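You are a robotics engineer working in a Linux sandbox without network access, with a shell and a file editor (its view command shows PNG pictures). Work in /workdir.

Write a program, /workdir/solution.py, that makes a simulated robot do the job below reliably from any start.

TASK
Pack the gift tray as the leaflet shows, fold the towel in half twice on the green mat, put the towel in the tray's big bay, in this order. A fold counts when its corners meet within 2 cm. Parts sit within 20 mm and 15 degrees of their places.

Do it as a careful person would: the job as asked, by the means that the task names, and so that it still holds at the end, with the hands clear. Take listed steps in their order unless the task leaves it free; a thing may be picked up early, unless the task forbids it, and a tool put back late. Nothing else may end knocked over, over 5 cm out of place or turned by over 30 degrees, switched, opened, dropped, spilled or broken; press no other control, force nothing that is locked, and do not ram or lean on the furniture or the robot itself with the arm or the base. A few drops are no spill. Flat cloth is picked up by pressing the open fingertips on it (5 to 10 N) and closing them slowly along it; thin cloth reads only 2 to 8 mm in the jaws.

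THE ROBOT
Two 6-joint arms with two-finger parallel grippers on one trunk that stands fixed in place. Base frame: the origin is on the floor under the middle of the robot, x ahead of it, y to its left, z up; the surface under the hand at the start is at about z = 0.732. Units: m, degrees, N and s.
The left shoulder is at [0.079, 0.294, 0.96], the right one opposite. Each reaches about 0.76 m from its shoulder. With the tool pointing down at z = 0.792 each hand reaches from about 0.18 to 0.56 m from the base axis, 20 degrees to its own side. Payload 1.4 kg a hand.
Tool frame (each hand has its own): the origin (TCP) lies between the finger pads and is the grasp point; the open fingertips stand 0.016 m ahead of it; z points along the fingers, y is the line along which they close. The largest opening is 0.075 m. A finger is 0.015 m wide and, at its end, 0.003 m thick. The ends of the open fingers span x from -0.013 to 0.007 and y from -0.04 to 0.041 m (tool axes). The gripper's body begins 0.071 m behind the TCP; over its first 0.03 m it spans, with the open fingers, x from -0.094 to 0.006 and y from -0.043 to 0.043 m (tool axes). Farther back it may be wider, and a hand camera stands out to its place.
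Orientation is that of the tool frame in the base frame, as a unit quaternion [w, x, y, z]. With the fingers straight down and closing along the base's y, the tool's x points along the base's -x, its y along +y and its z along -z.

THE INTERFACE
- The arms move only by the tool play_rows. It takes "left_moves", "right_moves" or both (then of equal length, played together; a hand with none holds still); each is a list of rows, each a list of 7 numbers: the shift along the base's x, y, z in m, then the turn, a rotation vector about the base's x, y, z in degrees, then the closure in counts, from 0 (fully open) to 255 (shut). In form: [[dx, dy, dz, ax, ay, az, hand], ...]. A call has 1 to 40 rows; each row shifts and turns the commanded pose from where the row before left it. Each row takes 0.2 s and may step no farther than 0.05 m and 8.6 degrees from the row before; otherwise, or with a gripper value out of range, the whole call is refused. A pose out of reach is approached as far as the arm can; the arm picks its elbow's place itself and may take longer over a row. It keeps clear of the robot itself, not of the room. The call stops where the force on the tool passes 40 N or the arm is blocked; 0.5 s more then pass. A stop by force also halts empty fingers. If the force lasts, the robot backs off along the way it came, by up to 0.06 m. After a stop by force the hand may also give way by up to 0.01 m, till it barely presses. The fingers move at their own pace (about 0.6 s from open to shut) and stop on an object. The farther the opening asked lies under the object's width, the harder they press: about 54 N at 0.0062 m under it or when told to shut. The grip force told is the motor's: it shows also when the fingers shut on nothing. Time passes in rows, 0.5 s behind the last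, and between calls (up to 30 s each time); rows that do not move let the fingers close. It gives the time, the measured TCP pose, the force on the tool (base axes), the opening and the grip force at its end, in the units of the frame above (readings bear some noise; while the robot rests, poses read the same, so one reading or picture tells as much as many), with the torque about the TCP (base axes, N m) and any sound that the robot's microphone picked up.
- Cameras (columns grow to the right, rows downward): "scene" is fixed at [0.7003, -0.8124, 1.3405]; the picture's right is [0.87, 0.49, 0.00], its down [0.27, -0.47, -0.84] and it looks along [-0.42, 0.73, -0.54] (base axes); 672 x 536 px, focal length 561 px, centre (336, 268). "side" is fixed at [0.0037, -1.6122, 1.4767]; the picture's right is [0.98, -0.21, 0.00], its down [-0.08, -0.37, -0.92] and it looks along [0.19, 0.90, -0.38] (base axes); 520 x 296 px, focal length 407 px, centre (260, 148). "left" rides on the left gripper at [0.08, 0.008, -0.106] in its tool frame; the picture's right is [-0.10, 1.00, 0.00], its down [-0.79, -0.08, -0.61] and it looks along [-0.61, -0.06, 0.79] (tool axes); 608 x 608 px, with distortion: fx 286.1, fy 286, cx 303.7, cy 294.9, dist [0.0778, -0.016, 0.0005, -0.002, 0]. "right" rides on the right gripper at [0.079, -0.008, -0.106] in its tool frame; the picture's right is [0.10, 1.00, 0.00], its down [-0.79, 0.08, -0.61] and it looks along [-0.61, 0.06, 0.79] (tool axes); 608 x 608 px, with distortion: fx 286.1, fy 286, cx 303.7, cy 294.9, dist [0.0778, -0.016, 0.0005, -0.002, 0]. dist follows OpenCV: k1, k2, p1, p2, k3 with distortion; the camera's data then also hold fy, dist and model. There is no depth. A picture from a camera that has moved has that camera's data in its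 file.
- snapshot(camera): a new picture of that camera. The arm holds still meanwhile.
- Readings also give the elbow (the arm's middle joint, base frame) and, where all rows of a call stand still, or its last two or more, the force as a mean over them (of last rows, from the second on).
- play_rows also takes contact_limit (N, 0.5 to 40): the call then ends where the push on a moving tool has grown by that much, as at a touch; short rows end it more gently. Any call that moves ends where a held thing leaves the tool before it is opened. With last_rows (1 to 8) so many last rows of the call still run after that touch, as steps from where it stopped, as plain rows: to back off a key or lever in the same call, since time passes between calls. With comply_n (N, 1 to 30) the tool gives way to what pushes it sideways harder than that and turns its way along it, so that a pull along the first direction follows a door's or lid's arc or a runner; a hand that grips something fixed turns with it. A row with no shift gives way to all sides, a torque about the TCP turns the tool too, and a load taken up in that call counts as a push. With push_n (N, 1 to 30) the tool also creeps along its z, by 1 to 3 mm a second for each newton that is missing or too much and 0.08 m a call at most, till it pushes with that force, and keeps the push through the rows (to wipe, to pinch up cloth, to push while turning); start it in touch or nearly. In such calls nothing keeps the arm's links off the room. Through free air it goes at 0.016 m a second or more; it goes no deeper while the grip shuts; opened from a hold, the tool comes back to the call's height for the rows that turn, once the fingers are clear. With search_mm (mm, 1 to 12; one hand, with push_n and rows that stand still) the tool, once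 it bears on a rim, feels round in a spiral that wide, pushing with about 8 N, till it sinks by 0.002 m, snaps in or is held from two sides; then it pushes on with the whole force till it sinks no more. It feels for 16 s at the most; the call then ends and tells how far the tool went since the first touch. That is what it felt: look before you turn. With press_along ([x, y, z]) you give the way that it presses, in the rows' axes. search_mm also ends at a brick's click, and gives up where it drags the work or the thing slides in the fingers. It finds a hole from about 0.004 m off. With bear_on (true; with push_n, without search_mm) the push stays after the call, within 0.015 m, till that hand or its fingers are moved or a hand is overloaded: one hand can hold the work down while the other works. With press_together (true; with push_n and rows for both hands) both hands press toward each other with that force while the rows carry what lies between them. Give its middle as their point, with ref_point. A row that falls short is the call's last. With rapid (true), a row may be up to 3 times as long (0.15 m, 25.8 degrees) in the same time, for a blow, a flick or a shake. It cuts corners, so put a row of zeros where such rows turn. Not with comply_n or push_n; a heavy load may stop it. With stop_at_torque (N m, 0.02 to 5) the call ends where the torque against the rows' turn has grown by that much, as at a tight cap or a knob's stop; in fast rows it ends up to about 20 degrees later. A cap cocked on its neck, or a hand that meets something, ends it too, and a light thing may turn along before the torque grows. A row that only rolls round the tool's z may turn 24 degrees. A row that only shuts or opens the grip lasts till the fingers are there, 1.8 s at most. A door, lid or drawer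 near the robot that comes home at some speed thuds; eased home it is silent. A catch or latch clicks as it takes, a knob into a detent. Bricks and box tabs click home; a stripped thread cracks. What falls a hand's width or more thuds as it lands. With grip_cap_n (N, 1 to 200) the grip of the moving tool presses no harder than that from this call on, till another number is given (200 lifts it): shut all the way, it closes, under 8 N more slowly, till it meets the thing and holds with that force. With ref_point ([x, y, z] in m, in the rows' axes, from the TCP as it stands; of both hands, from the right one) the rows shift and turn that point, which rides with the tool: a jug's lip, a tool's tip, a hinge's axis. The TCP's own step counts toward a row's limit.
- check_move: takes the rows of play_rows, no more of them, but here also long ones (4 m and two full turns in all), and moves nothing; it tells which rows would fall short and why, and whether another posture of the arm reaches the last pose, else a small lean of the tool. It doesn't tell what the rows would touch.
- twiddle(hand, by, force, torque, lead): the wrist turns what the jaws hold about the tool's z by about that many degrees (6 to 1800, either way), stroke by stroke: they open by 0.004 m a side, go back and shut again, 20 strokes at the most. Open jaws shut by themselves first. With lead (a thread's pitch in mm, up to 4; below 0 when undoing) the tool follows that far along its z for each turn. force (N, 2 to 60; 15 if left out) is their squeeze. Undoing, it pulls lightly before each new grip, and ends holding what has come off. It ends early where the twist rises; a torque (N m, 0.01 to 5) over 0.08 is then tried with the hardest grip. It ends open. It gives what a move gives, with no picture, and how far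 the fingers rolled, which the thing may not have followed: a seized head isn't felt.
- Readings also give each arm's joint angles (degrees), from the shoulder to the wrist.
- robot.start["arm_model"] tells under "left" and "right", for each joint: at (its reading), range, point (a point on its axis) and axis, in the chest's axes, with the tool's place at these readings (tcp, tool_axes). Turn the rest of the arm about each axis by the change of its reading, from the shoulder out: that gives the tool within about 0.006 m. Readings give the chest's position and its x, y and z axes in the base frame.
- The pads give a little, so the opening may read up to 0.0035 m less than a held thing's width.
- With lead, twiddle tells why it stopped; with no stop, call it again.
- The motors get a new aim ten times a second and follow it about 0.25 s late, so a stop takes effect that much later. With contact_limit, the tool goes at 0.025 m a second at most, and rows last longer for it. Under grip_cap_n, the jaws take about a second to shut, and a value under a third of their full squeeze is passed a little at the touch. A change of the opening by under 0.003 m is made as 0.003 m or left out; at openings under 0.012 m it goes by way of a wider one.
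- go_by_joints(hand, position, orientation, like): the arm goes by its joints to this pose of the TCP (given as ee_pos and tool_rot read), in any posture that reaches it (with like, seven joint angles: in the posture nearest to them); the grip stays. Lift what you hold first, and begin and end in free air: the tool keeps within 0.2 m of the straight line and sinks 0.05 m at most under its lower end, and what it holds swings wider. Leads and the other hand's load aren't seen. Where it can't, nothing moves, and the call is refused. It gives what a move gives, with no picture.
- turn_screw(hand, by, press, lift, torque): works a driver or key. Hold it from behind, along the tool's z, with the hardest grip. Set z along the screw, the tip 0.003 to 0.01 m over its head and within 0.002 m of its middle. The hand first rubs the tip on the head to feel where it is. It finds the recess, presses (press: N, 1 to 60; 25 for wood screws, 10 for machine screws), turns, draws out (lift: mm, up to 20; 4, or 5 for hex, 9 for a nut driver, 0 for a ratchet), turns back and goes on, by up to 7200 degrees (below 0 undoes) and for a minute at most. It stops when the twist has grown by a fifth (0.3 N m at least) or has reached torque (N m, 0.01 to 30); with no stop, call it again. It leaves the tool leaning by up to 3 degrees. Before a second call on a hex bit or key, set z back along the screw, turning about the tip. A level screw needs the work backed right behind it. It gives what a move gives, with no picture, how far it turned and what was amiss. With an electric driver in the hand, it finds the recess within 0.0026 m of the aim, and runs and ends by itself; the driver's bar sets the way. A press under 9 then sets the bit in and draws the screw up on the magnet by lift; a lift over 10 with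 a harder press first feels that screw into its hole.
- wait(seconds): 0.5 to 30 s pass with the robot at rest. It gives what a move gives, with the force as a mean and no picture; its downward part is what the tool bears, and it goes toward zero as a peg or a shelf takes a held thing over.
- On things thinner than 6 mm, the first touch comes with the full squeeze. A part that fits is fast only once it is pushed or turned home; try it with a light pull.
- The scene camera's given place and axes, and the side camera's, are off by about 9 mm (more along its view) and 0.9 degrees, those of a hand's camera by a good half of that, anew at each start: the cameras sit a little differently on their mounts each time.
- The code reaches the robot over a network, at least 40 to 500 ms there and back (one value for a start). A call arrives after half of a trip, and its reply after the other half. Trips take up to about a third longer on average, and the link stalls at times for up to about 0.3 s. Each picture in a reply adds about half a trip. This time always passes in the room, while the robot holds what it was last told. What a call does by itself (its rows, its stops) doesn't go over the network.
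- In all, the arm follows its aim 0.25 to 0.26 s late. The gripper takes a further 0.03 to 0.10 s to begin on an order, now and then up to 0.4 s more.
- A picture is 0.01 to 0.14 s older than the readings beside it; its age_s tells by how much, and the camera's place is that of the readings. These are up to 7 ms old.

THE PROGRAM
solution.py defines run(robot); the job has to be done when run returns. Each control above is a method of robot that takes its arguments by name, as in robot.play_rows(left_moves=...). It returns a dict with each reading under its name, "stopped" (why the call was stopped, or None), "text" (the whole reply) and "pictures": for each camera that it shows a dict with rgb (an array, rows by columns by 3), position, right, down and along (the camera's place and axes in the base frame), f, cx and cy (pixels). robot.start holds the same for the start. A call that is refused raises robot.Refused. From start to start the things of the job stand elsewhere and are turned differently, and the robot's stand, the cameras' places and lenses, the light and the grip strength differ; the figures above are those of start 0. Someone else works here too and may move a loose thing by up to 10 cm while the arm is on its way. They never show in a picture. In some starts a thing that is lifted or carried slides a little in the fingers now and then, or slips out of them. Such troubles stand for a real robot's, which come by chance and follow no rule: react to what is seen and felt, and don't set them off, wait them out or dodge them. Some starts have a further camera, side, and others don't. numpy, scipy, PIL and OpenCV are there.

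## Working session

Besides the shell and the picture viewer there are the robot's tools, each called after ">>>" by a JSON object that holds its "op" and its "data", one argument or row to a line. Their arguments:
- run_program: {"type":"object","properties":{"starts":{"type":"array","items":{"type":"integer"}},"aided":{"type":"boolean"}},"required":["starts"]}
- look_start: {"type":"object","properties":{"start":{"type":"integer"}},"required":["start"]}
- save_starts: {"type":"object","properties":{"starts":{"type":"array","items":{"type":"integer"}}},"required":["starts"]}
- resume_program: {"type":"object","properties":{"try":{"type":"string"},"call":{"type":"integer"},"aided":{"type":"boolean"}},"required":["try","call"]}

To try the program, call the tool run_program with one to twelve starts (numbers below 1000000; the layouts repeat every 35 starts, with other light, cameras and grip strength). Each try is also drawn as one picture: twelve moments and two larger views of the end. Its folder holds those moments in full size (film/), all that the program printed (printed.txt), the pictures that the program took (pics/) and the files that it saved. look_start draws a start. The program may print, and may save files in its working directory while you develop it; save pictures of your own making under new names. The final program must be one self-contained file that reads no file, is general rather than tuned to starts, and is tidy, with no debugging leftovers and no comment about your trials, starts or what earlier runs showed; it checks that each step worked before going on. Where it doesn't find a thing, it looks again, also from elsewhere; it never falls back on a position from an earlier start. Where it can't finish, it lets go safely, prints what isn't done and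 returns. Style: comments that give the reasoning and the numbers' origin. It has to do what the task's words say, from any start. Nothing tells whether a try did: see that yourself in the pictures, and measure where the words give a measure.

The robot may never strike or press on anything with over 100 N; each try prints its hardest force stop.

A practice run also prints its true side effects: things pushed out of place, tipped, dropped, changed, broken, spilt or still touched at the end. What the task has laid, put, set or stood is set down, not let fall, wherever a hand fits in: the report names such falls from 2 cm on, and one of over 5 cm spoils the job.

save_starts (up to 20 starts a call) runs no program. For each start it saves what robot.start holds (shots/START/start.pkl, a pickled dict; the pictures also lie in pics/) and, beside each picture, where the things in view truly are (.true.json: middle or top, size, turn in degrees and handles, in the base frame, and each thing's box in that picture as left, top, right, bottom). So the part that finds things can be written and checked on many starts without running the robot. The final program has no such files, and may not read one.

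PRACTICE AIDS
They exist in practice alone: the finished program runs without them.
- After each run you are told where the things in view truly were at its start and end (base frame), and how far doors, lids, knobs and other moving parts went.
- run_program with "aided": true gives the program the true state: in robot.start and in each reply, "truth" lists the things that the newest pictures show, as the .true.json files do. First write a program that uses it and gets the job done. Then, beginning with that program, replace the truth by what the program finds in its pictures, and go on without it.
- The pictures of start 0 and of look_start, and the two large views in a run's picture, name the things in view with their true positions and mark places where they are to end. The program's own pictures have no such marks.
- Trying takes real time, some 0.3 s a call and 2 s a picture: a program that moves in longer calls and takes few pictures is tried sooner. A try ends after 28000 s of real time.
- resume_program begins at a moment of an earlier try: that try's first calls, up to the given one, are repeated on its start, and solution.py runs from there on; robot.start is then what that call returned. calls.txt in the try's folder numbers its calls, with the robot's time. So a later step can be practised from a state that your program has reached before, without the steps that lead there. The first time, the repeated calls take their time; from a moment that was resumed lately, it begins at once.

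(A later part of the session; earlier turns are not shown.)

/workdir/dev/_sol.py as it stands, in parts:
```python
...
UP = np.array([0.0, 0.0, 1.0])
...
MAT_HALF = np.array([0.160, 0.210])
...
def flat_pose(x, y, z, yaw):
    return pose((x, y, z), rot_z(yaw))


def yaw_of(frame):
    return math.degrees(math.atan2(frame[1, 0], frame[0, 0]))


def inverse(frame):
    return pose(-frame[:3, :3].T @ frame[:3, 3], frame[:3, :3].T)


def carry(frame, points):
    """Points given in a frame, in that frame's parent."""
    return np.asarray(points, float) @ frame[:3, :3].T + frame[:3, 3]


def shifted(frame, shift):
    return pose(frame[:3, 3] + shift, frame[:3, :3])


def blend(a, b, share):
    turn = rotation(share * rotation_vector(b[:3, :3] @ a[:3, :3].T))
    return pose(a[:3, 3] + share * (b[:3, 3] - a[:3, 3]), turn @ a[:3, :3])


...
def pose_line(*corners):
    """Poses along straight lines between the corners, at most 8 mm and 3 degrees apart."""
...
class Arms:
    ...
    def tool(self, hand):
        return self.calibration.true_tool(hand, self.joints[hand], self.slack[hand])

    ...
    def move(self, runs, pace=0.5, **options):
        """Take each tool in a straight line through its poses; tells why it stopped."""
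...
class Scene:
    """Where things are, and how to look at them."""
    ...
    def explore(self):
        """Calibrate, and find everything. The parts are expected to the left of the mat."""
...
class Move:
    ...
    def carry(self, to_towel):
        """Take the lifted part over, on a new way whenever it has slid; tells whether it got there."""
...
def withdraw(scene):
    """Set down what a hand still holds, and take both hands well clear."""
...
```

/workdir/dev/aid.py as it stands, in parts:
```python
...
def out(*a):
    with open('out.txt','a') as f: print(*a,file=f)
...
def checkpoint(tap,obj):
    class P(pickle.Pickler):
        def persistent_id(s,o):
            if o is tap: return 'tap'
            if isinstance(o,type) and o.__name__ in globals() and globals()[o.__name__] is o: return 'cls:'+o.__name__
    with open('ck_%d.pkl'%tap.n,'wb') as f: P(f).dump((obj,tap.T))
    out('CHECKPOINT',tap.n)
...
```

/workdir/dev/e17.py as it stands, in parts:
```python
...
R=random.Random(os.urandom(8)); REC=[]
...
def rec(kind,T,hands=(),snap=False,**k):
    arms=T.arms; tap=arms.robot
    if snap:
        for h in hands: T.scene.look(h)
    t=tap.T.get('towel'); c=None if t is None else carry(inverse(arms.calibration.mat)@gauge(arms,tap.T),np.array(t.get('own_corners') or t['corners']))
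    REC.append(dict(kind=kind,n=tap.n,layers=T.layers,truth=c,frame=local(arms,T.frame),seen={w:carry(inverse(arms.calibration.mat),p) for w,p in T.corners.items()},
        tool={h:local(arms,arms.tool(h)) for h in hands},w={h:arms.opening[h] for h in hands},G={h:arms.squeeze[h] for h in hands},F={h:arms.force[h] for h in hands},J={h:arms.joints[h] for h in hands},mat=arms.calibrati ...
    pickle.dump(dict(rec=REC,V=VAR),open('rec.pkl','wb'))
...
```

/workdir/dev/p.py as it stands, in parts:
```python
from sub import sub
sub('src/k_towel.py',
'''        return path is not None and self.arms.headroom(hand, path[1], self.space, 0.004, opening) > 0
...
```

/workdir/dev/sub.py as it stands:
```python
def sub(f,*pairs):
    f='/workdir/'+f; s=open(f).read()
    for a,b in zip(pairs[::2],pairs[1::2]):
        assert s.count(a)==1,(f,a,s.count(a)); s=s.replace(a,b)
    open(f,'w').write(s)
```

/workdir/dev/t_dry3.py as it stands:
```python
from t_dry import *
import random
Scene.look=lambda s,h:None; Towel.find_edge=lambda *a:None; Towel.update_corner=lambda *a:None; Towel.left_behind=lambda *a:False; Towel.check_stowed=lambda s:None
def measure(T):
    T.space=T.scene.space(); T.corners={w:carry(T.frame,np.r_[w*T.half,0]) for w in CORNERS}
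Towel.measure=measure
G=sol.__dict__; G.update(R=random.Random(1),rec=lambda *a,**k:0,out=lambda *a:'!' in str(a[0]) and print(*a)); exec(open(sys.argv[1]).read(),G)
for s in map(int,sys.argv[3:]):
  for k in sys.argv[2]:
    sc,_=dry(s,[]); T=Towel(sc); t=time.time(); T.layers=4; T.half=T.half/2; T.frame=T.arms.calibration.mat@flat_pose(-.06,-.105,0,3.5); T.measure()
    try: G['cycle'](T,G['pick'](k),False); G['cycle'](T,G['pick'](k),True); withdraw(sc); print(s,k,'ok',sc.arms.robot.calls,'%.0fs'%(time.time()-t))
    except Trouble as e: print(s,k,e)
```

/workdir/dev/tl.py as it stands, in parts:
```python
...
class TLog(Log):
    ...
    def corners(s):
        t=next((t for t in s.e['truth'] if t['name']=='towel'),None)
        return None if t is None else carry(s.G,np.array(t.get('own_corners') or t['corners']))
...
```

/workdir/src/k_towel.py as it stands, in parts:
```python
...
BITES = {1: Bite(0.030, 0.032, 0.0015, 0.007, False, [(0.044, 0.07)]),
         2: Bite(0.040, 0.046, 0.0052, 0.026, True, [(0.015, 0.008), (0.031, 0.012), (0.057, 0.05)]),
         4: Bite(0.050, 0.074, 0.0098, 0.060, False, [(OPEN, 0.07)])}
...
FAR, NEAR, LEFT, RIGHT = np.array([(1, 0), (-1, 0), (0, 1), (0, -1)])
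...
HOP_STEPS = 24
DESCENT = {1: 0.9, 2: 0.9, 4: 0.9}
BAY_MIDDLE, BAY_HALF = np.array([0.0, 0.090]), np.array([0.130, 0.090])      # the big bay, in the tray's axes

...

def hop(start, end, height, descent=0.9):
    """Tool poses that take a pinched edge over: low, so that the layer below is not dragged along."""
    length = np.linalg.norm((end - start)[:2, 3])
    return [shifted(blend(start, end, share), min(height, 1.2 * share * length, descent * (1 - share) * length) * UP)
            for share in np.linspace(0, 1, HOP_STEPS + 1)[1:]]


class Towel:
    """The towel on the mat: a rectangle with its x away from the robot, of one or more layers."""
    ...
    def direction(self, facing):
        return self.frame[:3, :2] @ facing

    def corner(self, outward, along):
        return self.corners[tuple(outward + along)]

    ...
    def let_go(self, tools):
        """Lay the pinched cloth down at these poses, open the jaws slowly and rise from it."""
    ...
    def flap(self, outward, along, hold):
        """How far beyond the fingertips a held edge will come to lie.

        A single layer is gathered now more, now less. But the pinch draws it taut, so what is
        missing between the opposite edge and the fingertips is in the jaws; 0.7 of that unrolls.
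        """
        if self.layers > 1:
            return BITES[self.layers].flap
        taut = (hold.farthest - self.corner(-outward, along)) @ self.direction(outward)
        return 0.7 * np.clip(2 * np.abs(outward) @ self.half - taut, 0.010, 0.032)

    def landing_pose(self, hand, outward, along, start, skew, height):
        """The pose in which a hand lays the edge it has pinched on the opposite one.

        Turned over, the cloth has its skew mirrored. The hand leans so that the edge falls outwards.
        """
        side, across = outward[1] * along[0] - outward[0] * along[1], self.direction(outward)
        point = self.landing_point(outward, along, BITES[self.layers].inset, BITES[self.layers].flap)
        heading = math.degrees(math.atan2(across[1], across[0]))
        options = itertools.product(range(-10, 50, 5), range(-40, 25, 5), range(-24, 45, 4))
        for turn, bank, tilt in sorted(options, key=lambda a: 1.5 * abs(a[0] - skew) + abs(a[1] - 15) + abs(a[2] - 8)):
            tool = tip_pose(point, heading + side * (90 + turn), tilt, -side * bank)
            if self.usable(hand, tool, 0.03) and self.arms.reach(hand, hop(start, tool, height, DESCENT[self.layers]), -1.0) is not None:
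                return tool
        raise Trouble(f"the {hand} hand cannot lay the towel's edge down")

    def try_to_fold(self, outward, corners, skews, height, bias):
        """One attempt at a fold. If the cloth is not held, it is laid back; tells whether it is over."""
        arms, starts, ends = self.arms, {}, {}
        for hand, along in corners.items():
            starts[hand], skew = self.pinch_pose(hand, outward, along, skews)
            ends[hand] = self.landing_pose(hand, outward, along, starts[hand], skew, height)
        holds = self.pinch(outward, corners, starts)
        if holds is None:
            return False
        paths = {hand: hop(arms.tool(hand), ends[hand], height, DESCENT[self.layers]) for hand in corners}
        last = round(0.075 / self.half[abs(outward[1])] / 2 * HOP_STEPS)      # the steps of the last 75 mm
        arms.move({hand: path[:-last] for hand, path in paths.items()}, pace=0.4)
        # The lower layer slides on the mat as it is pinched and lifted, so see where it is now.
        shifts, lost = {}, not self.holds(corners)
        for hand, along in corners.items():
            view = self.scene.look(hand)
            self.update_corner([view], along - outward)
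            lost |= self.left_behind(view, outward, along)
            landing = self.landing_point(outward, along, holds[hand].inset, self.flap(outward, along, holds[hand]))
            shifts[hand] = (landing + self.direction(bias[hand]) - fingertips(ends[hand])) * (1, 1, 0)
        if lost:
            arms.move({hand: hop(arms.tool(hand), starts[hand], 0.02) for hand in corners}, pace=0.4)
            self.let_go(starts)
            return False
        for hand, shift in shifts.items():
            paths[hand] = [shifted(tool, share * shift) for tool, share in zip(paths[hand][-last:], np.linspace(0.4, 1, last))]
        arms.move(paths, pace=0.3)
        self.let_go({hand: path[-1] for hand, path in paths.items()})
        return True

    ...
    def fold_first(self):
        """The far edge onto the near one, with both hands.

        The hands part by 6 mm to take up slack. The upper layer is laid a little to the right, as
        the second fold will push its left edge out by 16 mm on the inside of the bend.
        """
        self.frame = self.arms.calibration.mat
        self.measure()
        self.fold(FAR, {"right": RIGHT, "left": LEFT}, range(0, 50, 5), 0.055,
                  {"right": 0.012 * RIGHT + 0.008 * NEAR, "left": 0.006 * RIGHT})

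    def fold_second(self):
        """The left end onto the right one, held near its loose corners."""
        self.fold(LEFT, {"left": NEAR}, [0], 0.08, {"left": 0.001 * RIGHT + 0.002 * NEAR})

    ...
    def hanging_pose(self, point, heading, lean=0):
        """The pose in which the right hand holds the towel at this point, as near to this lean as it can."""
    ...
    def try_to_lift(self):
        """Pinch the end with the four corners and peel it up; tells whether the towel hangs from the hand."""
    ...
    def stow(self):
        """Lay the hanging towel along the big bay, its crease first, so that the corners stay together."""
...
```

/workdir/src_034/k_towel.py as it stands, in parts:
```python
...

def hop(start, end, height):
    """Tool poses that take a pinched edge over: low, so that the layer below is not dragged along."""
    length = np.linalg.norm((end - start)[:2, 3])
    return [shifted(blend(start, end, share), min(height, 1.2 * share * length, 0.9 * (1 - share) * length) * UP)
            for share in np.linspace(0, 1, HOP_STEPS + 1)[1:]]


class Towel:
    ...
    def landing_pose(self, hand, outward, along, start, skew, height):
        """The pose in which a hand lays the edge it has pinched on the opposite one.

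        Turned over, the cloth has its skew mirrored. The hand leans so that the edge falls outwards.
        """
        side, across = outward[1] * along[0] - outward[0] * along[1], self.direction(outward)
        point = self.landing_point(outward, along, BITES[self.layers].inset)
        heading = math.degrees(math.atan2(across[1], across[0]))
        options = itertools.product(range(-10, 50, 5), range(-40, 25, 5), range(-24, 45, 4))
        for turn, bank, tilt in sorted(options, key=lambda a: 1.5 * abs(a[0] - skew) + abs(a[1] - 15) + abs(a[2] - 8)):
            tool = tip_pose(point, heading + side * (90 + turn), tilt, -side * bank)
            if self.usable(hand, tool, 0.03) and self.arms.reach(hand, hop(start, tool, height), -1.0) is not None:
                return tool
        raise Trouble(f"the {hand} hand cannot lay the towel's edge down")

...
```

```bash
cd /workdir/dev; for s in 70 77 96; do grep -A32 "pinch_pose right" ../runs/036_start$s/out.txt | tail -34 | cut -c1-220; echo; done
```

```text
#69 t149.1 (484+5.1) 19  r [0.2811, -0.4196, 0.9705] [-28   1 106  69  90  -3] F [-1.3, 1.5, -0.9] w 0.0746 0.0  
#70 t152.1 (489+4.1) 12  l [0.2393, 0.0337, 0.8884] [ 70  24 101  63 103 -68] F [-0.1, 0.6, -0.6] w 0.0747 0.2  
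--
pinch_pose right [-76.2, -178.5, 7.6] z [ 0.01  0.18 -0.98] y [0.04 0.98 0.18] 0
hanging_pose  [-71.1, -117.6, 75.3] z [ 0.09 -0.   -1.  ] y [0.04 1.   0.  ] 
hanging_pose  [-71.1, -117.6, 205.3] z [ 0.09 -0.   -1.  ] y [0.04 1.   0.  ] 
#105 t234.7 (938+2.5) 6  r [0.2655, -0.2454, 0.81] [  4   9 138  30  79   8] F [2.0, 1.3, -0.8] w 0.0746 0.0  
#106 snap right idx 34 (1.6)
#107 t235.9 (943+1.1) 2  r [0.2647, -0.2453, 0.8093] [  4   9 139  30  79   8] F [2.6, 0.5, -1.2] w 0.0746 0.0  
#108 t237.7 (944+2.5) 6  r [0.269, -0.2447, 0.7677] [  4  17 142  18  78   7] F [-0.5, 0.4, 0.4] w 0.0746 0.0  
#109 t238.9 (946+2.8) 3  r [0.2662, -0.2444, 0.7653] [  4  18 142  18  78   8] F [-1.1, -0.2, 1.0] w 0.0746 0.0  
#110 t240.1 (949+4.6) 3  r [0.2664, -0.245, 0.7592] [  4  19 142  16  78   7] F [1.0, -0.6, 1.4] w 0.0746 0.7  
#111 t241.7 (954+9.3) 5 {'push_n': 7, 'press_along': [0, 0, -1]} r [0.2659, -0.2446, 0.7533] [  4  21 142  15  78   7] F [-2.0, 1.1, 10.5] w 0.0746 0.0  
#112 t244.7 (963+18.9) 18  r [0.2654, -0.2478, 0.7561] [  3  20 142  16  78   6] F [-2.2, -0.5, 4.1] w 0.0441 0.2 stopped in row 7 (right hand): the held thing left the tool; the commanded pose is now the measured one 
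#113 t247.9 (982+24.6) 11 {'push_n': 7, 'press_along': [0, 0, -1]} r [0.2668, -0.2357, 0.7559] [  3  21 142  15  74   7] F [-0.8, 0.9, 12.2] w 0.0113 53.7  
#114 t249.4 (1006+13.9) 4  r [0.265, -0.2418, 0.7681] [  4  18 141  19  76   7] F [1.3, 0.5, -2.2] w 0.0107 52.0  
#115 t250.6 (1020+9.1) 3  r [0.264, -0.2427, 0.7769] [  4  16 141  21  76   7] F [-0.3, -0.9, -1.2] w 0.0107 52.5  
PINCH 4 [0.0107] {'right': np.float64(49.1)} corners [[-127.5, -207.4]]
#116 snap right idx 35 (2.2)
#117 t253.0 (1032+18.5) 8  r [0.2693, -0.1776, 0.826] [ 26   8 133  33  90  28] F [2.6, -0.2, -2.8] w 0.0107 51.3  
#118 snap right idx 36 (2.4)
#119 t255.6 (1053+18.8) 9  r [0.2714, -0.1777, 0.9563] [ 25  -3 112  65  90  28] F [0.3, -0.4, -2.8] w 0.0107 51.6  
#120 t262.0 (1071+61.7) 29  r [0.2507, -0.4061, 0.9584] [ -24  -16  122   73   83 -110] F [4.4, -2.7, 2.0] w 0.0099 47.8  
#121 t267.0 (1133+48.1) 22  r [0.3836, -0.4205, 0.7822] [ -15   33  109   45   86 -106] F [-2.9, 0.6, 0.6] w 0.0099 47.7  
#122 t268.4 (1181+12.7) 4  r [0.3818, -0.4202, 0.7805] [ -15   34  108   47   86 -105] F [-1.2, 1.0, 0.4] w 0.0099 47.6  
#123 t269.6 (1194+11.6) 3  r [0.3789, -0.4191, 0.7796] [ -15   34  108   47   87 -104] F [4.5, -1.0, -0.9] w 0.0099 47.5  
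#124 snap right idx 37 (2.4)
#125 t276.2 (1208+32.6) 4  r [0.3726, -0.418, 0.78] [ -15   34  108   48   87 -105] F [-1.3, 0.4, 0.3] w 0.075 0.2  
#126 t278.4 (1241+11.6) 8  r [0.3694, -0.417, 0.8468] [ -15   27  102   62   87 -105] F [0.5, 0.6, -0.6] w 0.075 0.0  
#127 t280.9 (1253+3.0) 8  r [0.3616, -0.3543, 0.8904] [  3  21 104  62 101 -56] F [2.3, -0.2, -0.4] w 0.075 0.0  
#128 snap right idx 38 (1.7)
TOWEL  [[79, -379, 6], [87, -394, 6], [91, -404, 9], [81, -404, 19]] c1-c0 [8, -15] c2-c3 [10, 0] c2-c0 [12, -25] c3-c0 [2, -25]
FS [[8, -15], [12, -25], [2, -25]] 28
#129 t284.8 (1257+3.6) 15  r [0.281, -0.4212, 0.9712] [-28   1 105  70  90  -3] F [2.3, -1.3, 0.4] w 0.075 0.0  

#71 t182.5 (537+5.6) 21  r [0.282, -0.4188, 0.9696] [-28   1 106  69  90  -3] F [1.0, 0.6, -1.8] w 0.0749 0.0  
#72 t185.1 (543+3.6) 8  l [0.3375, 0.0541, 0.8881] [ 53  30  91  62 101 -67] F [-1.5, 3.1, -0.5] w 0.0749 0.1  
--
pinch_pose right [-74.6, -178.7, 8.0] z [ 0.12  0.19 -0.97] y [-0.09  0.98  0.18] 0
hanging_pose  [-78.8, -117.9, 75.3] z [ 0.09  0.01 -1.  ] y [-0.07  1.    0.  ] 
hanging_pose  [-78.8, -117.9, 205.3] z [ 0.09  0.01 -1.  ] y [-0.07  1.    0.  ] 
#107 t282.7 (997+3.7) 12  r [0.3665, -0.195, 0.8097] [ 12  23 119  28  80   8] F [3.7, 1.1, -0.9] w 0.0749 0.0  
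#108 snap right idx 35 (1.8)
#109 t284.4 (1003+1.4) 2  r [0.3664, -0.1949, 0.8095] [ 12  23 119  28  80   8] F [2.0, 0.4, -0.2] w 0.0749 0.0  
#110 t286.4 (1004+3.3) 6  r [0.3695, -0.1929, 0.7675] [ 13  29 122  18  80   8] F [-1.3, -0.3, 1.6] w 0.0749 0.0  
#111 t287.9 (1008+3.1) 3  r [0.3668, -0.1939, 0.765] [ 13  29 122  18  80   8] F [-2.2, -0.4, 0.7] w 0.0749 0.0  
#112 t289.3 (1011+4.9) 3  r [0.3678, -0.1939, 0.7586] [ 13  31 121  18  80   8] F [-1.0, 0.1, 1.3] w 0.0749 0.1  
#113 t291.2 (1016+12.5) 5 {'push_n': 7, 'press_along': [0, 0, -1]} r [0.3679, -0.1936, 0.7537] [ 13  32 121  16  80   8] F [-2.4, -1.5, 7.6] w 0.0749 0.1  
#114 t294.0 (1028+20.6) 18  r [0.3688, -0.1971, 0.757] [ 12  31 121  18  79   8] F [0.7, -1.2, 1.3] w 0.0455 0.1 stopped in row 7 (right hand): the held thing left the tool; the commanded pose is now the measured one 
#115 t297.9 (1049+28.5) 11 {'push_n': 7, 'press_along': [0, 0, -1]} r [0.3693, -0.1875, 0.7575] [ 12  32 121  17  77   8] F [-1.5, -1.4, 11.3] w 0.0109 51.4  
#116 t299.6 (1077+16.1) 4  r [0.3702, -0.188, 0.7643] [ 12  30 121  18  77   9] F [1.3, 1.4, 1.5] w 0.0102 46.9  
#117 t301.2 (1093+14.7) 4  r [0.3661, -0.1935, 0.7742] [ 12  28 121  21  78   8] F [0.8, 0.1, -1.6] w 0.0099 45.9  
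PINCH 4 [0.0099] {'right': np.float64(52.5)} corners [[-125.5, -209.6]]
#118 snap right idx 36 (4.1)
#119 t304.1 (1112+26.4) 8  r [0.3657, -0.1268, 0.827] [ 27  28 105  40  90  22] F [-2.1, -1.2, -0.9] w 0.0099 45.4  
#120 snap right idx 37 (5.4)
#121 t307.3 (1144+28.4) 9  r [0.3644, -0.1275, 0.9525] [27 21 85 69 90 22] F [-1.1, -0.3, -2.5] w 0.0099 45.4  
#122 t313.6 (1172+53.6) 27  r [0.3539, -0.3477, 0.9551] [ -4   4 106  69  84 -93] F [2.2, 0.6, 0.4] w 0.0092 43.4  
#123 t318.8 (1226+34.3) 22  r [0.4856, -0.3631, 0.7827] [ -5  51  76  60  84 -97] F [-5.1, 0.6, 0.3] w 0.0092 43.4  
#124 t320.3 (1260+7.4) 3  r [0.484, -0.3629, 0.7811] [ -5  52  76  61  85 -97] F [2.6, -0.8, 0.0] w 0.0092 43.0  
#125 t321.7 (1268+7.5) 3  r [0.4818, -0.3649, 0.7803] [ -5  52  76  62  85 -96] F [-3.0, 0.7, 0.4] w 0.0092 43.5  
#126 snap right idx 38 (3.3)
#127 t324.7 (1279+9.7) 4  r [0.4749, -0.3656, 0.7792] [ -5  52  76  63  85 -97] F [-2.6, 0.9, 0.0] w 0.0749 0.0  
#128 t327.1 (1288+7.9) 8  r [0.4723, -0.364, 0.845] [ -5  47  70  75  85 -97] F [1.0, -0.4, -0.8] w 0.0749 0.0  
#129 t329.5 (1296+2.9) 6  r [0.4451, -0.2999, 0.8887] [ 11  34  84  66 102 -69] F [2.4, 0.3, 0.6] w 0.0749 0.1  
#130 snap right idx 39 (1.7)
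TOWEL  [[89, -391, 6], [94, -396, 12], [104, -386, 15], [84, -401, 24]] c1-c0 [5, -5] c2-c3 [20, 15] c2-c0 [15, 5] c3-c0 [-5, -10]
FS [[5, -5], [15, 5], [-5, -10]] 25
#131 t334.5 (1301+4.5) 18  r [0.2831, -0.4195, 0.9728] [-27   1 104  70  90  -3] F [2.4, 0.8, 0.3] w 0.0749 0.0  

#72 t161.0 (427+4.8) 20  r [0.281, -0.4203, 0.9703] [-28   1 105  69  90  -3] F [-0.6, 1.4, -1.4] w 0.0749 0.1  
#73 t163.2 (432+3.1) 8  l [0.3445, 0.1065, 0.8912] [ 47  23 101  59 103 -74] F [0.4, 0.7, -0.1] w 0.0749 0.0  
--
pinch_pose right [-70.7, -178.0, 8.0] z [ 0.13  0.18 -0.97] y [-0.06  0.98  0.18] 0
hanging_pose  [-72.7, -117.0, 75.3] z [ 0.09  0.   -1.  ] y [-0.04  1.    0.  ] 
hanging_pose  [-72.7, -117.0, 205.3] z [ 0.09  0.   -1.  ] y [-0.04  1.    0.  ] 
#107 t260.1 (847+4.9) 20  r [0.3723, -0.1422, 0.8049] [ 22  26 114  28  85  19] F [1.8, 0.9, -0.4] w 0.0749 0.0  
#108 snap right idx 35 (2.3)
#109 t261.3 (854+1.2) 2  r [0.3723, -0.1423, 0.805] [ 22  26 114  28  85  19] F [0.6, -0.1, 0.0] w 0.0749 0.1  
#110 t263.1 (856+3.2) 6  r [0.3734, -0.1433, 0.7681] [ 22  31 118  18  85  20] F [1.3, 0.7, 1.9] w 0.0749 0.2  
#111 t264.3 (859+3.6) 3  r [0.3702, -0.1432, 0.7639] [ 22  32 117  19  85  20] F [-2.6, -1.3, -0.2] w 0.0749 0.1  
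#112 t265.5 (862+7.2) 3  r [0.3702, -0.1421, 0.7576] [ 22  33 117  18  84  20] F [-2.4, -1.8, 1.1] w 0.0749 0.1  
#113 t267.1 (870+15.0) 5 {'push_n': 7, 'press_along': [0, 0, -1]} r [0.3706, -0.1418, 0.7528] [ 22  34 117  17  84  20] F [-2.1, -1.1, 6.9] w 0.0749 0.1  
#114 t269.8 (885+20.2) 18  r [0.3716, -0.1452, 0.7561] [ 21  34 117  18  84  20] F [0.2, -0.7, 1.2] w 0.0495 0.1 stopped in row 6 (right hand): the held thing left the tool; the commanded pose is now the measured one 
#115 t273.7 (905+28.9) 12 {'push_n': 7, 'press_along': [0, 0, -1]} r [0.3743, -0.1348, 0.7553] [ 21  34 116  17  81  20] F [-2.2, 0.5, 10.1] w 0.0121 54.6  
#116 t275.1 (934+9.9) 4  r [0.3732, -0.1385, 0.7616] [ 22  33 117  18  83  20] F [2.3, 1.0, -0.5] w 0.0117 51.0  
#117 t276.5 (944+10.9) 4  r [0.3684, -0.1431, 0.7737] [ 21  30 116  22  84  20] F [0.4, 0.6, -1.0] w 0.0117 50.6  
PINCH 4 [0.0117] {'right': np.float64(51.3)} corners [[-122.6, -208.7]]
#118 snap right idx 36 (2.4)
#119 t278.9 (957+21.3) 8  r [0.3728, -0.0765, 0.8279] [34 34 96 44 94 32] F [-1.8, -2.2, -0.4] w 0.0113 49.0  
#120 snap right idx 37 (2.3)
#121 t281.5 (981+19.8) 9  r [0.3696, -0.0767, 0.9507] [34 28 75 72 94 32] F [0.2, -0.2, -2.6] w 0.0113 49.1  
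#122 t287.7 (1001+50.3) 28  r [0.3529, -0.3023, 0.9572] [  6   4 106  68  87 -81] F [1.4, 0.6, -0.7] w 0.0101 44.0  
#123 t292.7 (1051+35.2) 22  r [0.4851, -0.3123, 0.7844] [  3  50  78  58  86 -89] F [-4.2, 0.4, 1.1] w 0.0101 42.9  
#124 t293.9 (1086+9.0) 3  r [0.4832, -0.314, 0.783] [  3  51  76  60  87 -89] F [-2.1, 1.8, 1.0] w 0.0101 43.6  
#125 t295.1 (1095+8.8) 3  r [0.481, -0.3148, 0.7818] [  3  52  76  61  87 -88] F [-3.5, -0.3, 0.7] w 0.0101 43.0  
#126 snap right idx 38 (2.5)
#127 t296.9 (1106+10.4) 4  r [0.475, -0.3157, 0.7814] [  3  52  76  62  87 -88] F [-1.6, 0.3, -0.3] w 0.0745 0.0  
#128 t299.1 (1117+11.2) 8  r [0.4725, -0.3151, 0.8478] [  3  46  70  74  87 -88] F [0.1, 0.1, -0.4] w 0.0745 0.2  
#129 t301.2 (1128+1.8) 6  r [0.447, -0.2488, 0.894] [ 19  38  78  70 105 -60] F [4.3, 2.7, 0.2] w 0.0745 0.1  
#130 snap right idx 39 (1.8)
TOWEL  [[88, -395, 6], [100, -395, 12], [93, -389, 17], [86, -397, 22]] c1-c0 [12, 0] c2-c3 [7, 8] c2-c0 [5, 6] c3-c0 [-2, -2]
FS [[12, 0], [5, 6], [-2, -2]] 14
#131 t305.7 (1132+4.0) 18  r [0.2807, -0.4197, 0.9715] [-28   1 105  69  90  -3] F [1.8, -0.2, 0.2] w 0.0745 0.0  
```

```bash
cd /workdir/dev; cat sub.py; python3 - <<'EOF'
from sub import sub
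sub('src/k_towel.py',
'''DESCENT = {1: 0.9, 2: 0.9, 4: 0.9}
''','',
'''def hop(start, end, height, descent=0.9):
    """Tool poses that take a pinched edge over: low, so that the layer below is not dragged along."""
    length = np.linalg.norm((end - start)[:2, 3])
    return [shifted(blend(start, end, share), min(height, 1.2 * share * length, descent * (1 - share) * length) * UP)''',
'''def hop(start, end, height):
    """Tool poses that take a pinched edge over: low, so that the layer below is not dragged along."""
    length = np.linalg.norm((end - start)[:2, 3])
    return [shifted(blend(start, end, share), min(height, 1.2 * share * length, (1 - share) * length) * UP)''',
'hop(start, tool, height, DESCENT[self.layers])','hop(start, tool, height)',
'''        paths = {hand: hop(arms.tool(hand), ends[hand], height, DESCENT[self.layers]) for hand in corners}
''','''        if self.layers > 1:
            pull = self.draw_in(outward, corners)
            ends = {hand: shifted(tool, pull) for hand, tool in ends.items()}
        paths = {hand: hop(arms.tool(hand), ends[hand], height) for hand in corners}
''',
'''    def try_to_fold(self''','''    def draw_in(self, outward, corners):
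        """Pull the pinched towel until its other end is 3 cm inside the mat; returns the shift.

        That end is pinched next, and a fingertip that lands beside the mat catches on its rim.
        """
        mat = self.arms.calibration.mat
        end = min(carry(inverse(mat), self.corner(-outward, along))[:2] @ outward for along in corners.values())
        pull = self.direction(outward) * np.clip(0.03 - end - np.abs(outward) @ MAT_HALF, 0, 0.05)
        self.arms.move({hand: [shifted(self.arms.tool(hand), pull)] for hand in corners}, pace=0.2)
        self.corners = {which: corner + pull for which, corner in self.corners.items()}
        return pull

    def try_to_fold(self''',
'{"right": 0.012 * RIGHT + 0.008 * NEAR, "left": 0.006 * RIGHT})','{"right": 0.014 * RIGHT + 0.008 * NEAR, "left": 0.008 * RIGHT})',
'{"left": 0.001 * RIGHT + 0.002 * NEAR}','{"left": 0.003 * RIGHT + 0.001 * NEAR}')
EOF
cat > e21.py <<'EOF'
# edge pinch at the corners, practised on the mat after the first one
def cycle(T,p,final):
    arms,tray=T.arms,T.arms.calibration.tray
    BITES[4]=bite=BITES[4]._replace(inset=p['inset'],pinned=p['pinned'],opening=p['opening'])
    rec('cycle',T,p=p,final=final); out('CYCLE',p,final)
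    if final: T.stow(); return True
    Q=arms.calibration.mat@flat_pose(-.045,-.075,0,-90)
    x,y=T.half[1]-bite.flap-.003,-T.half[0]+bite.inset
    over,touching,laid=(T.hanging_pose(carry(Q,pt),yaw_of(Q)+90,lean) for *pt,lean in[(x-.125,0,.2,0),(x-.125,0,.145,0),(x,y,.026,12)])
    if not T.try_to_lift(): T.measure(); rec('missed',T); return False
    rec('hanging',T,['right'],snap=True)
    arms.move({'right':pose_line(over,touching,laid)},pace=.3)
    T.let_go({'right':laid}); T.frame=Q@flat_pose(0,0,0,90); T.measure()
    return True
def pick(k=None):
    return dict(kind='A',inset=R.choice((.04,.055)),opening=.074,pinned=R.choice((False,True)))
def experiment(tap,arms):
    sc=Scene(arms); sc.explore(); T=Towel(sc); checkpoint(tap,T)
    T.fold_first(); T.fold_second()
    for k in range(2): cycle(T,pick(),False)
    cycle(T,pick(),True)
    withdraw(sc)
EOF
cd ..; python3 dev/build.py aid.py spy.py e12.py e17.py e21.py; cd dev; python3 t_dry3.py e21.py A 0 3 21 23 12 18; python3 t_dry2.py 0 3 21 23 12 18 11 34
```

```text
def sub(f,*pairs):
    f='/workdir/'+f; s=open(f).read()
    for a,b in zip(pairs[::2],pairs[1::2]):
        assert s.count(a)==1,(f,a,s.count(a)); s=s.replace(a,b)
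    open(f,'w').write(s)
0 A ok 42 1s
3 A ok 42 1s
21 A ok 42 1s
23 A ok 43 0s
12 A ok 42 0s
18 A ok 42 0s
0 ok 65 2s
3 ok 65 1s
21 ok 65 1s
23 ok 65 1s
12 ok 65 1s
18 ok 65 1s
11 ok 65 1s
34 ok 65 2s
```

```bash
cd /workdir/dev; python3 - <<'EOF'
from sub import sub
sub('src/k_towel.py',
'''            ends = {hand: shifted(tool, pull) for hand, tool in ends.items()}
''','''            starts, ends = ({hand: shifted(tools[hand], pull) for hand in corners} for tools in (starts, ends))
''')
EOF
cd ..; python3 dev/build.py aid.py spy.py e12.py e17.py e21.py; cd dev; python3 t_dry2.py 0 21
```

```text
0 ok 65 2s
21 ok 65 1s
```

>>> {"op": "run_program", "data": {
  "starts": [175,176,177,178,180,182,187,193,194,209],
  "aided": true
}}

```text
start 175: the program ran to its end; ended at 363 s after 180 calls; force stops 0; side effects: none; picture: runs/040_start175/film.png
truly, at the start (base frame, m): blue left-foot slide middle [0.274, 0.331, 0.761], turned 97.0 degrees; blue right-foot slide middle [0.293, 0.206, 0.761], turned -92.0 degrees; soap bar middle [0.548, 0.342, 0.743], turned 80.0 degrees; nail brush middle [0.415, 0.308, 0.743], turned -90.0 degrees; bubble bath middle [0.653, 0.123, 0.766], turned -3.0 degrees; towel middle [0.345, -0.064, 0.735], its own corners [[0.22, -0.267, 0.735], [0.482, -0.251, 0.736], [0.464, 0.131, 0.735], [0.202, 0.115, 0.735]], 100% lying open; green mat top [0.345, -0.065, 0.732], turned -90.0 degrees; tray's big bay top [0.345, -0.4, 0.735], turned -90.0 degrees; leaflet middle [0.66, -0.153, 0.863], turned -82.0 degrees; gift tray middle [0.345, -0.49, 0.748], turned -90.0 degrees
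truly, at the end (base frame, m): blue left-foot slide middle [0.274, 0.331, 0.761], turned 97.0 degrees; blue right-foot slide middle [0.293, 0.206, 0.761], turned -92.0 degrees; soap bar middle [0.548, 0.342, 0.743], turned 80.0 degrees; nail brush middle [0.415, 0.308, 0.743], turned -90.0 degrees; towel middle [0.336, -0.401, 0.754], its own corners [[0.281, -0.34, 0.738], [0.423, -0.463, 0.738], [0.432, -0.471, 0.741], [0.434, -0.461, 0.746]], 25% lying open; green mat top [0.345, -0.065, 0.732], turned -90.0 degrees; tray's big bay top [0.345, -0.4, 0.735], turned -90.0 degrees; gift tray middle [0.345, -0.49, 0.748], turned -90.0 degrees; small grey right-foot slide middle [0.405, -0.767, 0.761], turned 93.0 degrees

start 176: the program ran to its end; ended at 371 s after 184 calls; force stops 0; side effects: none; picture: runs/040_start176/film.png
truly, at the start (base frame, m): blue left-foot slide middle [0.313, 0.315, 0.761], turned -104.0 degrees; blue right-foot slide middle [0.316, 0.193, 0.761], turned -96.0 degrees; soap bar middle [0.708, 0.071, 0.743], turned -62.0 degrees; nail brush middle [0.464, 0.221, 0.743], turned 149.0 degrees; bubble bath middle [0.557, 0.224, 0.766], turned -27.0 degrees; towel middle [0.395, -0.064, 0.735], its own corners [[0.27, -0.267, 0.735], [0.532, -0.251, 0.736], [0.514, 0.131, 0.735], [0.252, 0.115, 0.735]], 100% lying open; green mat top [0.395, -0.065, 0.732], turned -90.0 degrees; tray's big bay top [0.395, -0.4, 0.735], turned -90.0 degrees; gift tray middle [0.395, -0.49, 0.748], turned -90.0 degrees
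truly, at the end (base frame, m): blue left-foot slide middle [0.313, 0.315, 0.761], turned -104.0 degrees; blue right-foot slide middle [0.316, 0.193, 0.761], turned -96.0 degrees; soap bar middle [0.708, 0.071, 0.743], turned -62.0 degrees; nail brush middle [0.464, 0.221, 0.743], turned 149.0 degrees; bubble bath middle [0.557, 0.224, 0.766], turned -27.0 degrees; towel middle [0.395, -0.411, 0.748], its own corners [[0.487, -0.472, 0.738], [0.488, -0.474, 0.744], [0.496, -0.464, 0.748], [0.473, -0.479, 0.753]], 26% lying open; green mat top [0.395, -0.065, 0.732], turned -90.0 degrees; tray's big bay top [0.395, -0.4, 0.735], turned -90.0 degrees; gift tray middle [0.395, -0.49, 0.748], turned -90.0 degrees; small grey right-foot slide middle [0.455, -0.767, 0.761], turned 93.0 degrees

start 177: the program ran to its end; ended at 373 s after 171 calls; force stops 0; side effects: none; picture: runs/040_start177/film.png
truly, at the start (base frame, m): blue left-foot slide middle [0.411, 0.398, 0.761], turned -91.0 degrees; blue right-foot slide middle [0.313, 0.289, 0.761], turned 97.0 degrees; soap bar middle [0.608, 0.268, 0.743], turned -153.0 degrees; nail brush middle [0.447, 0.243, 0.743], turned -88.0 degrees; bubble bath middle [0.596, 0.179, 0.766], turned -93.0 degrees; towel middle [0.395, -0.014, 0.735], its own corners [[0.27, -0.217, 0.735], [0.532, -0.201, 0.736], [0.514, 0.181, 0.735], [0.252, 0.165, 0.735]], 100% lying open; green mat top [0.395, -0.015, 0.732], turned -90.0 degrees; tray's big bay top [0.395, -0.35, 0.735], turned -90.0 degrees
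truly, at the end (base frame, m): blue left-foot slide middle [0.411, 0.398, 0.761], turned -91.0 degrees; blue right-foot slide middle [0.313, 0.289, 0.761], turned 97.0 degrees; soap bar middle [0.608, 0.268, 0.743], turned -153.0 degrees; nail brush middle [0.447, 0.243, 0.743], turned -88.0 degrees; bubble bath middle [0.596, 0.179, 0.766], turned -93.0 degrees; towel middle [0.348, -0.088, 0.748], its own corners [[0.443, -0.037, 0.735], [0.276, -0.173, 0.735], [0.284, -0.18, 0.739], [0.284, -0.174, 0.749]], 28% lying open; green mat top [0.395, -0.015, 0.732], turned -90.0 degrees; tray's big bay top [0.395, -0.35, 0.735], turned -90.0 degrees; gift tray middle [0.395, -0.44, 0.748], turned -90.0 degrees; leaflet middle [0.675, -0.299, 0.863], turned -91.0 degrees
<run_path>.Trouble: the towel does not lie on the mat as it should

start 178: the program ran to its end; ended at 359 s after 178 calls; force stops 0; side effects: none; picture: runs/040_start178/film.png
truly, at the start (base frame, m): blue left-foot slide middle [0.287, 0.516, 0.761], turned 84.0 degrees; blue right-foot slide middle [0.262, 0.394, 0.761], turned -97.0 degrees; soap bar middle [0.451, 0.461, 0.743], turned -72.0 degrees; nail brush middle [0.482, 0.544, 0.743], turned 82.0 degrees; bubble bath middle [0.586, 0.332, 0.766], turned 44.0 degrees; towel middle [0.345, 0.136, 0.735], its own corners [[0.22, -0.067, 0.735], [0.482, -0.051, 0.736], [0.464, 0.331, 0.735], [0.202, 0.315, 0.735]], 100% lying open; green mat top [0.345, 0.135, 0.732], turned -90.0 degrees; tray's big bay top [0.345, -0.2, 0.735], turned -90.0 degrees; gift tray middle [0.345, -0.29, 0.748], turned -90.0 degrees; leaflet middle [0.669, 0.038, 0.863], turned -99.0 degrees
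truly, at the end (base frame, m): blue left-foot slide middle [0.287, 0.516, 0.761], turned 84.0 degrees; blue right-foot slide middle [0.262, 0.394, 0.761], turned -97.0 degrees; soap bar middle [0.451, 0.461, 0.743], turned -72.0 degrees; nail brush middle [0.482, 0.544, 0.743], turned 82.0 degrees; bubble bath middle [0.586, 0.332, 0.766], turned 44.0 degrees; towel middle [0.352, -0.203, 0.748], its own corners [[0.439, -0.267, 0.738], [0.456, -0.259, 0.741], [0.447, -0.26, 0.748], [0.443, -0.247, 0.759]], 26% lying open; green mat top [0.345, 0.135, 0.732], turned -90.0 degrees; tray's big bay top [0.345, -0.2, 0.735], turned -90.0 degrees; gift tray middle [0.345, -0.29, 0.748], turned -90.0 degrees; small grey right-foot slide middle [0.405, -0.567, 0.761], turned 93.0 degrees; yellow tie head middle [0.289, -0.701, 0.737], turned -101.0 degrees; small yellow left-foot slide middle [0.402, -0.756, 0.762], turned 90.0 degrees

start 180: the program ran to its end; ended at 410 s after 191 calls; force stops 0; side effects: none; picture: runs/040_start180/film.png
truly, at the start (base frame, m): blue left-foot slide middle [0.434, 0.485, 0.761], turned 65.0 degrees; blue right-foot slide middle [0.355, 0.348, 0.761], turned -92.0 degrees; soap bar middle [0.64, 0.414, 0.743], turned 170.0 degrees; nail brush middle [0.671, 0.498, 0.743], turned 59.0 degrees; bubble bath middle [0.566, 0.337, 0.766], turned -60.0 degrees; towel middle [0.445, 0.086, 0.735], its own corners [[0.32, -0.117, 0.735], [0.582, -0.101, 0.736], [0.564, 0.281, 0.735], [0.302, 0.265, 0.735]], 100% lying open; green mat top [0.445, 0.085, 0.732], turned -90.0 degrees; tray's big bay top [0.445, -0.25, 0.735], turned -90.0 degrees; gift tray middle [0.445, -0.34, 0.748], turned -90.0 degrees
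truly, at the end (base frame, m): blue left-foot slide middle [0.434, 0.485, 0.761], turned 65.0 degrees; blue right-foot slide middle [0.355, 0.348, 0.761], turned -92.0 degrees; soap bar middle [0.64, 0.414, 0.743], turned 170.0 degrees; nail brush middle [0.671, 0.498, 0.743], turned 59.0 degrees; bubble bath middle [0.566, 0.337, 0.766], turned -60.0 degrees; towel middle [0.453, -0.253, 0.748], its own corners [[0.542, -0.31, 0.738], [0.552, -0.31, 0.743], [0.552, -0.304, 0.748], [0.545, -0.311, 0.755]], 26% lying open; green mat top [0.445, 0.085, 0.732], turned -90.0 degrees; tray's big bay top [0.445, -0.25, 0.735], turned -90.0 degrees; gift tray middle [0.445, -0.34, 0.748], turned -90.0 degrees; small grey right-foot slide middle [0.505, -0.617, 0.761], turned 93.0 degrees; yellow tie head middle [0.389, -0.751, 0.737], turned -101.0 degrees

start 182: the program ran to its end; ended at 378 s after 181 calls; force stops 0; side effects: none; picture: runs/040_start182/film.png
truly, at the start (base frame, m): blue left-foot slide middle [0.39, 0.355, 0.761], turned 88.0 degrees; blue right-foot slide middle [0.369, 0.239, 0.761], turned -93.0 degrees; soap bar middle [0.673, 0.227, 0.743], turned 135.0 degrees; nail brush middle [0.395, 0.442, 0.743], turned 90.0 degrees; bubble bath middle [0.683, 0.145, 0.766], turned 74.0 degrees; towel middle [0.445, -0.014, 0.735], its own corners [[0.32, -0.217, 0.735], [0.582, -0.201, 0.736], [0.564, 0.181, 0.735], [0.302, 0.165, 0.735]], 100% lying open; green mat top [0.445, -0.015, 0.732], turned -90.0 degrees; tray's big bay top [0.445, -0.35, 0.735], turned -90.0 degrees
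truly, at the end (base frame, m): blue left-foot slide middle [0.39, 0.355, 0.761], turned 88.0 degrees; blue right-foot slide middle [0.369, 0.239, 0.761], turned -93.0 degrees; soap bar middle [0.673, 0.227, 0.743], turned 135.0 degrees; nail brush middle [0.395, 0.442, 0.743], turned 90.0 degrees; bubble bath middle [0.683, 0.145, 0.766], turned 74.0 degrees; towel middle [0.447, -0.356, 0.748], its own corners [[0.547, -0.395, 0.738], [0.549, -0.407, 0.743], [0.553, -0.398, 0.748], [0.532, -0.418, 0.753]], 27% lying open; green mat top [0.445, -0.015, 0.732], turned -90.0 degrees; tray's big bay top [0.445, -0.35, 0.735], turned -90.0 degrees; gift tray middle [0.445, -0.44, 0.748], turned -90.0 degrees; small grey right-foot slide middle [0.505, -0.717, 0.761], turned 93.0 degrees

start 187: the program ran to its end; ended at 463 s after 205 calls; force stops 0; side effects: none; picture: runs/040_start187/film.png
truly, at the start (base frame, m): blue left-foot slide middle [0.348, 0.516, 0.761], turned 93.0 degrees; blue right-foot slide middle [0.324, 0.412, 0.761], turned -93.0 degrees; soap bar middle [0.616, 0.398, 0.743], turned 55.0 degrees; nail brush middle [0.633, 0.548, 0.743], turned -110.0 degrees; bubble bath middle [0.354, 0.597, 0.766], turned 131.0 degrees; towel middle [0.395, 0.136, 0.735], its own corners [[0.27, -0.067, 0.735], [0.532, -0.051, 0.736], [0.514, 0.331, 0.735], [0.252, 0.315, 0.735]], 100% lying open; green mat top [0.395, 0.135, 0.732], turned -90.0 degrees; tray's big bay top [0.395, -0.2, 0.735], turned -90.0 degrees; gift tray middle [0.395, -0.29, 0.748], turned -90.0 degrees
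truly, at the end (base frame, m): blue left-foot slide middle [0.348, 0.516, 0.761], turned 93.0 degrees; blue right-foot slide middle [0.324, 0.412, 0.761], turned -93.0 degrees; soap bar middle [0.616, 0.398, 0.743], turned 55.0 degrees; nail brush middle [0.633, 0.548, 0.743], turned -110.0 degrees; bubble bath middle [0.354, 0.597, 0.766], turned 131.0 degrees; towel middle [0.395, -0.203, 0.748], its own corners [[0.479, -0.272, 0.738], [0.486, -0.266, 0.741], [0.494, -0.259, 0.744], [0.487, -0.262, 0.753]], 26% lying open; green mat top [0.395, 0.135, 0.732], turned -90.0 degrees; tray's big bay top [0.395, -0.2, 0.735], turned -90.0 degrees; gift tray middle [0.395, -0.29, 0.748], turned -90.0 degrees; small grey right-foot slide middle [0.455, -0.567, 0.761], turned 93.0 degrees; yellow tie head middle [0.339, -0.701, 0.737], turned -101.0 degrees; small yellow left-foot slide middle [0.452, -0.756, 0.762], turned 90.0 degrees

start 193: the program ran to its end; ended at 393 s after 182 calls; force stops 0; side effects: none; picture: runs/040_start193/film.png
truly, at the start (base frame, m): blue left-foot slide middle [0.394, 0.346, 0.761], turned 86.0 degrees; blue right-foot slide middle [0.356, 0.216, 0.761], turned -96.0 degrees; soap bar middle [0.546, 0.339, 0.743], turned 0.0 degrees; nail brush middle [0.614, 0.244, 0.743], turned -143.0 degrees; bubble bath middle [0.52, 0.237, 0.766], turned -169.0 degrees; towel middle [0.445, -0.064, 0.735], its own corners [[0.32, -0.267, 0.735], [0.582, -0.25, 0.736], [0.564, 0.131, 0.735], [0.302, 0.115, 0.735]], 100% lying open; green mat top [0.445, -0.065, 0.732], turned -90.0 degrees; tray's big bay top [0.445, -0.4, 0.735], turned -90.0 degrees
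truly, at the end (base frame, m): blue left-foot slide middle [0.394, 0.346, 0.761], turned 86.0 degrees; blue right-foot slide middle [0.356, 0.216, 0.761], turned -96.0 degrees; soap bar middle [0.546, 0.339, 0.743], turned 0.0 degrees; nail brush middle [0.614, 0.244, 0.743], turned -143.0 degrees; bubble bath middle [0.52, 0.237, 0.766], turned -169.0 degrees; towel middle [0.449, -0.404, 0.748], its own corners [[0.537, -0.473, 0.738], [0.539, -0.469, 0.743], [0.549, -0.464, 0.748], [0.528, -0.468, 0.755]], 27% lying open; green mat top [0.445, -0.065, 0.732], turned -90.0 degrees; tray's big bay top [0.445, -0.4, 0.735], turned -90.0 degrees; gift tray middle [0.445, -0.49, 0.748], turned -90.0 degrees

start 194: the program ran to its end; ended at 431 s after 184 calls; force stops 0; side effects: none; picture: runs/040_start194/film.png
truly, at the start (base frame, m): blue left-foot slide middle [0.429, 0.401, 0.761], turned 87.0 degrees; blue right-foot slide middle [0.43, 0.294, 0.761], turned -91.0 degrees; soap bar middle [0.607, 0.363, 0.743], turned -97.0 degrees; nail brush middle [0.734, 0.46, 0.743], turned 3.0 degrees; bubble bath middle [0.485, 0.495, 0.766], turned 53.0 degrees; towel middle [0.495, 0.036, 0.735], its own corners [[0.37, -0.167, 0.735], [0.632, -0.151, 0.736], [0.614, 0.231, 0.735], [0.352, 0.215, 0.735]], 100% lying open; green mat top [0.495, 0.035, 0.732], turned -90.0 degrees; tray's big bay top [0.495, -0.3, 0.735], turned -90.0 degrees
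truly, at the end (base frame, m): blue left-foot slide middle [0.429, 0.401, 0.761], turned 87.0 degrees; blue right-foot slide middle [0.43, 0.294, 0.761], turned -91.0 degrees; soap bar middle [0.607, 0.363, 0.743], turned -97.0 degrees; nail brush middle [0.734, 0.46, 0.743], turned 3.0 degrees; bubble bath middle [0.485, 0.495, 0.766], turned 53.0 degrees; towel middle [0.495, -0.302, 0.748], its own corners [[0.583, -0.37, 0.738], [0.587, -0.366, 0.744], [0.596, -0.358, 0.749], [0.573, -0.373, 0.756]], 26% lying open; green mat top [0.495, 0.035, 0.732], turned -90.0 degrees; tray's big bay top [0.495, -0.3, 0.735], turned -90.0 degrees; gift tray middle [0.495, -0.39, 0.748], turned -90.0 degrees; small grey right-foot slide middle [0.555, -0.667, 0.761], turned 93.0 degrees

start 209: the program ran to its end; ended at 366 s after 182 calls; force stops 0; side effects: none; picture: runs/040_start209/film.png
truly, at the start (base frame, m): blue left-foot slide middle [0.302, 0.414, 0.761], turned 122.0 degrees; blue right-foot slide middle [0.255, 0.241, 0.761], turned -93.0 degrees; soap bar middle [0.559, 0.107, 0.743], turned -62.0 degrees; nail brush middle [0.562, 0.425, 0.743], turned -52.0 degrees; bubble bath middle [0.486, 0.343, 0.766], turned -27.0 degrees; towel middle [0.345, -0.014, 0.735], its own corners [[0.22, -0.217, 0.735], [0.482, -0.2, 0.736], [0.464, 0.181, 0.735], [0.202, 0.165, 0.735]], 100% lying open; green mat top [0.345, -0.015, 0.732], turned -90.0 degrees; tray's big bay top [0.345, -0.35, 0.735], turned -90.0 degrees; leaflet middle [0.638, -0.316, 0.863], turned -87.0 degrees; gift tray middle [0.345, -0.44, 0.748], turned -90.0 degrees
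truly, at the end (base frame, m): blue left-foot slide middle [0.302, 0.414, 0.761], turned 122.0 degrees; blue right-foot slide middle [0.255, 0.241, 0.761], turned -93.0 degrees; soap bar middle [0.559, 0.107, 0.743], turned -62.0 degrees; nail brush middle [0.562, 0.425, 0.743], turned -52.0 degrees; bubble bath middle [0.486, 0.343, 0.766], turned -27.0 degrees; towel middle [0.35, -0.352, 0.749], its own corners [[0.427, -0.417, 0.738], [0.435, -0.418, 0.742], [0.447, -0.411, 0.744], [0.439, -0.414, 0.752]], 25% lying open; green mat top [0.345, -0.015, 0.732], turned -90.0 degrees; tray's big bay top [0.345, -0.35, 0.735], turned -90.0 degrees; gift tray middle [0.345, -0.44, 0.748], turned -90.0 degrees; leaflet middle [0.638, -0.316, 0.863], turned -87.0 degrees; small grey right-foot slide middle [0.405, -0.717, 0.761], turned 93.0 degrees
<run_path>.Trouble: the towel does not lie folded in the big bay
```

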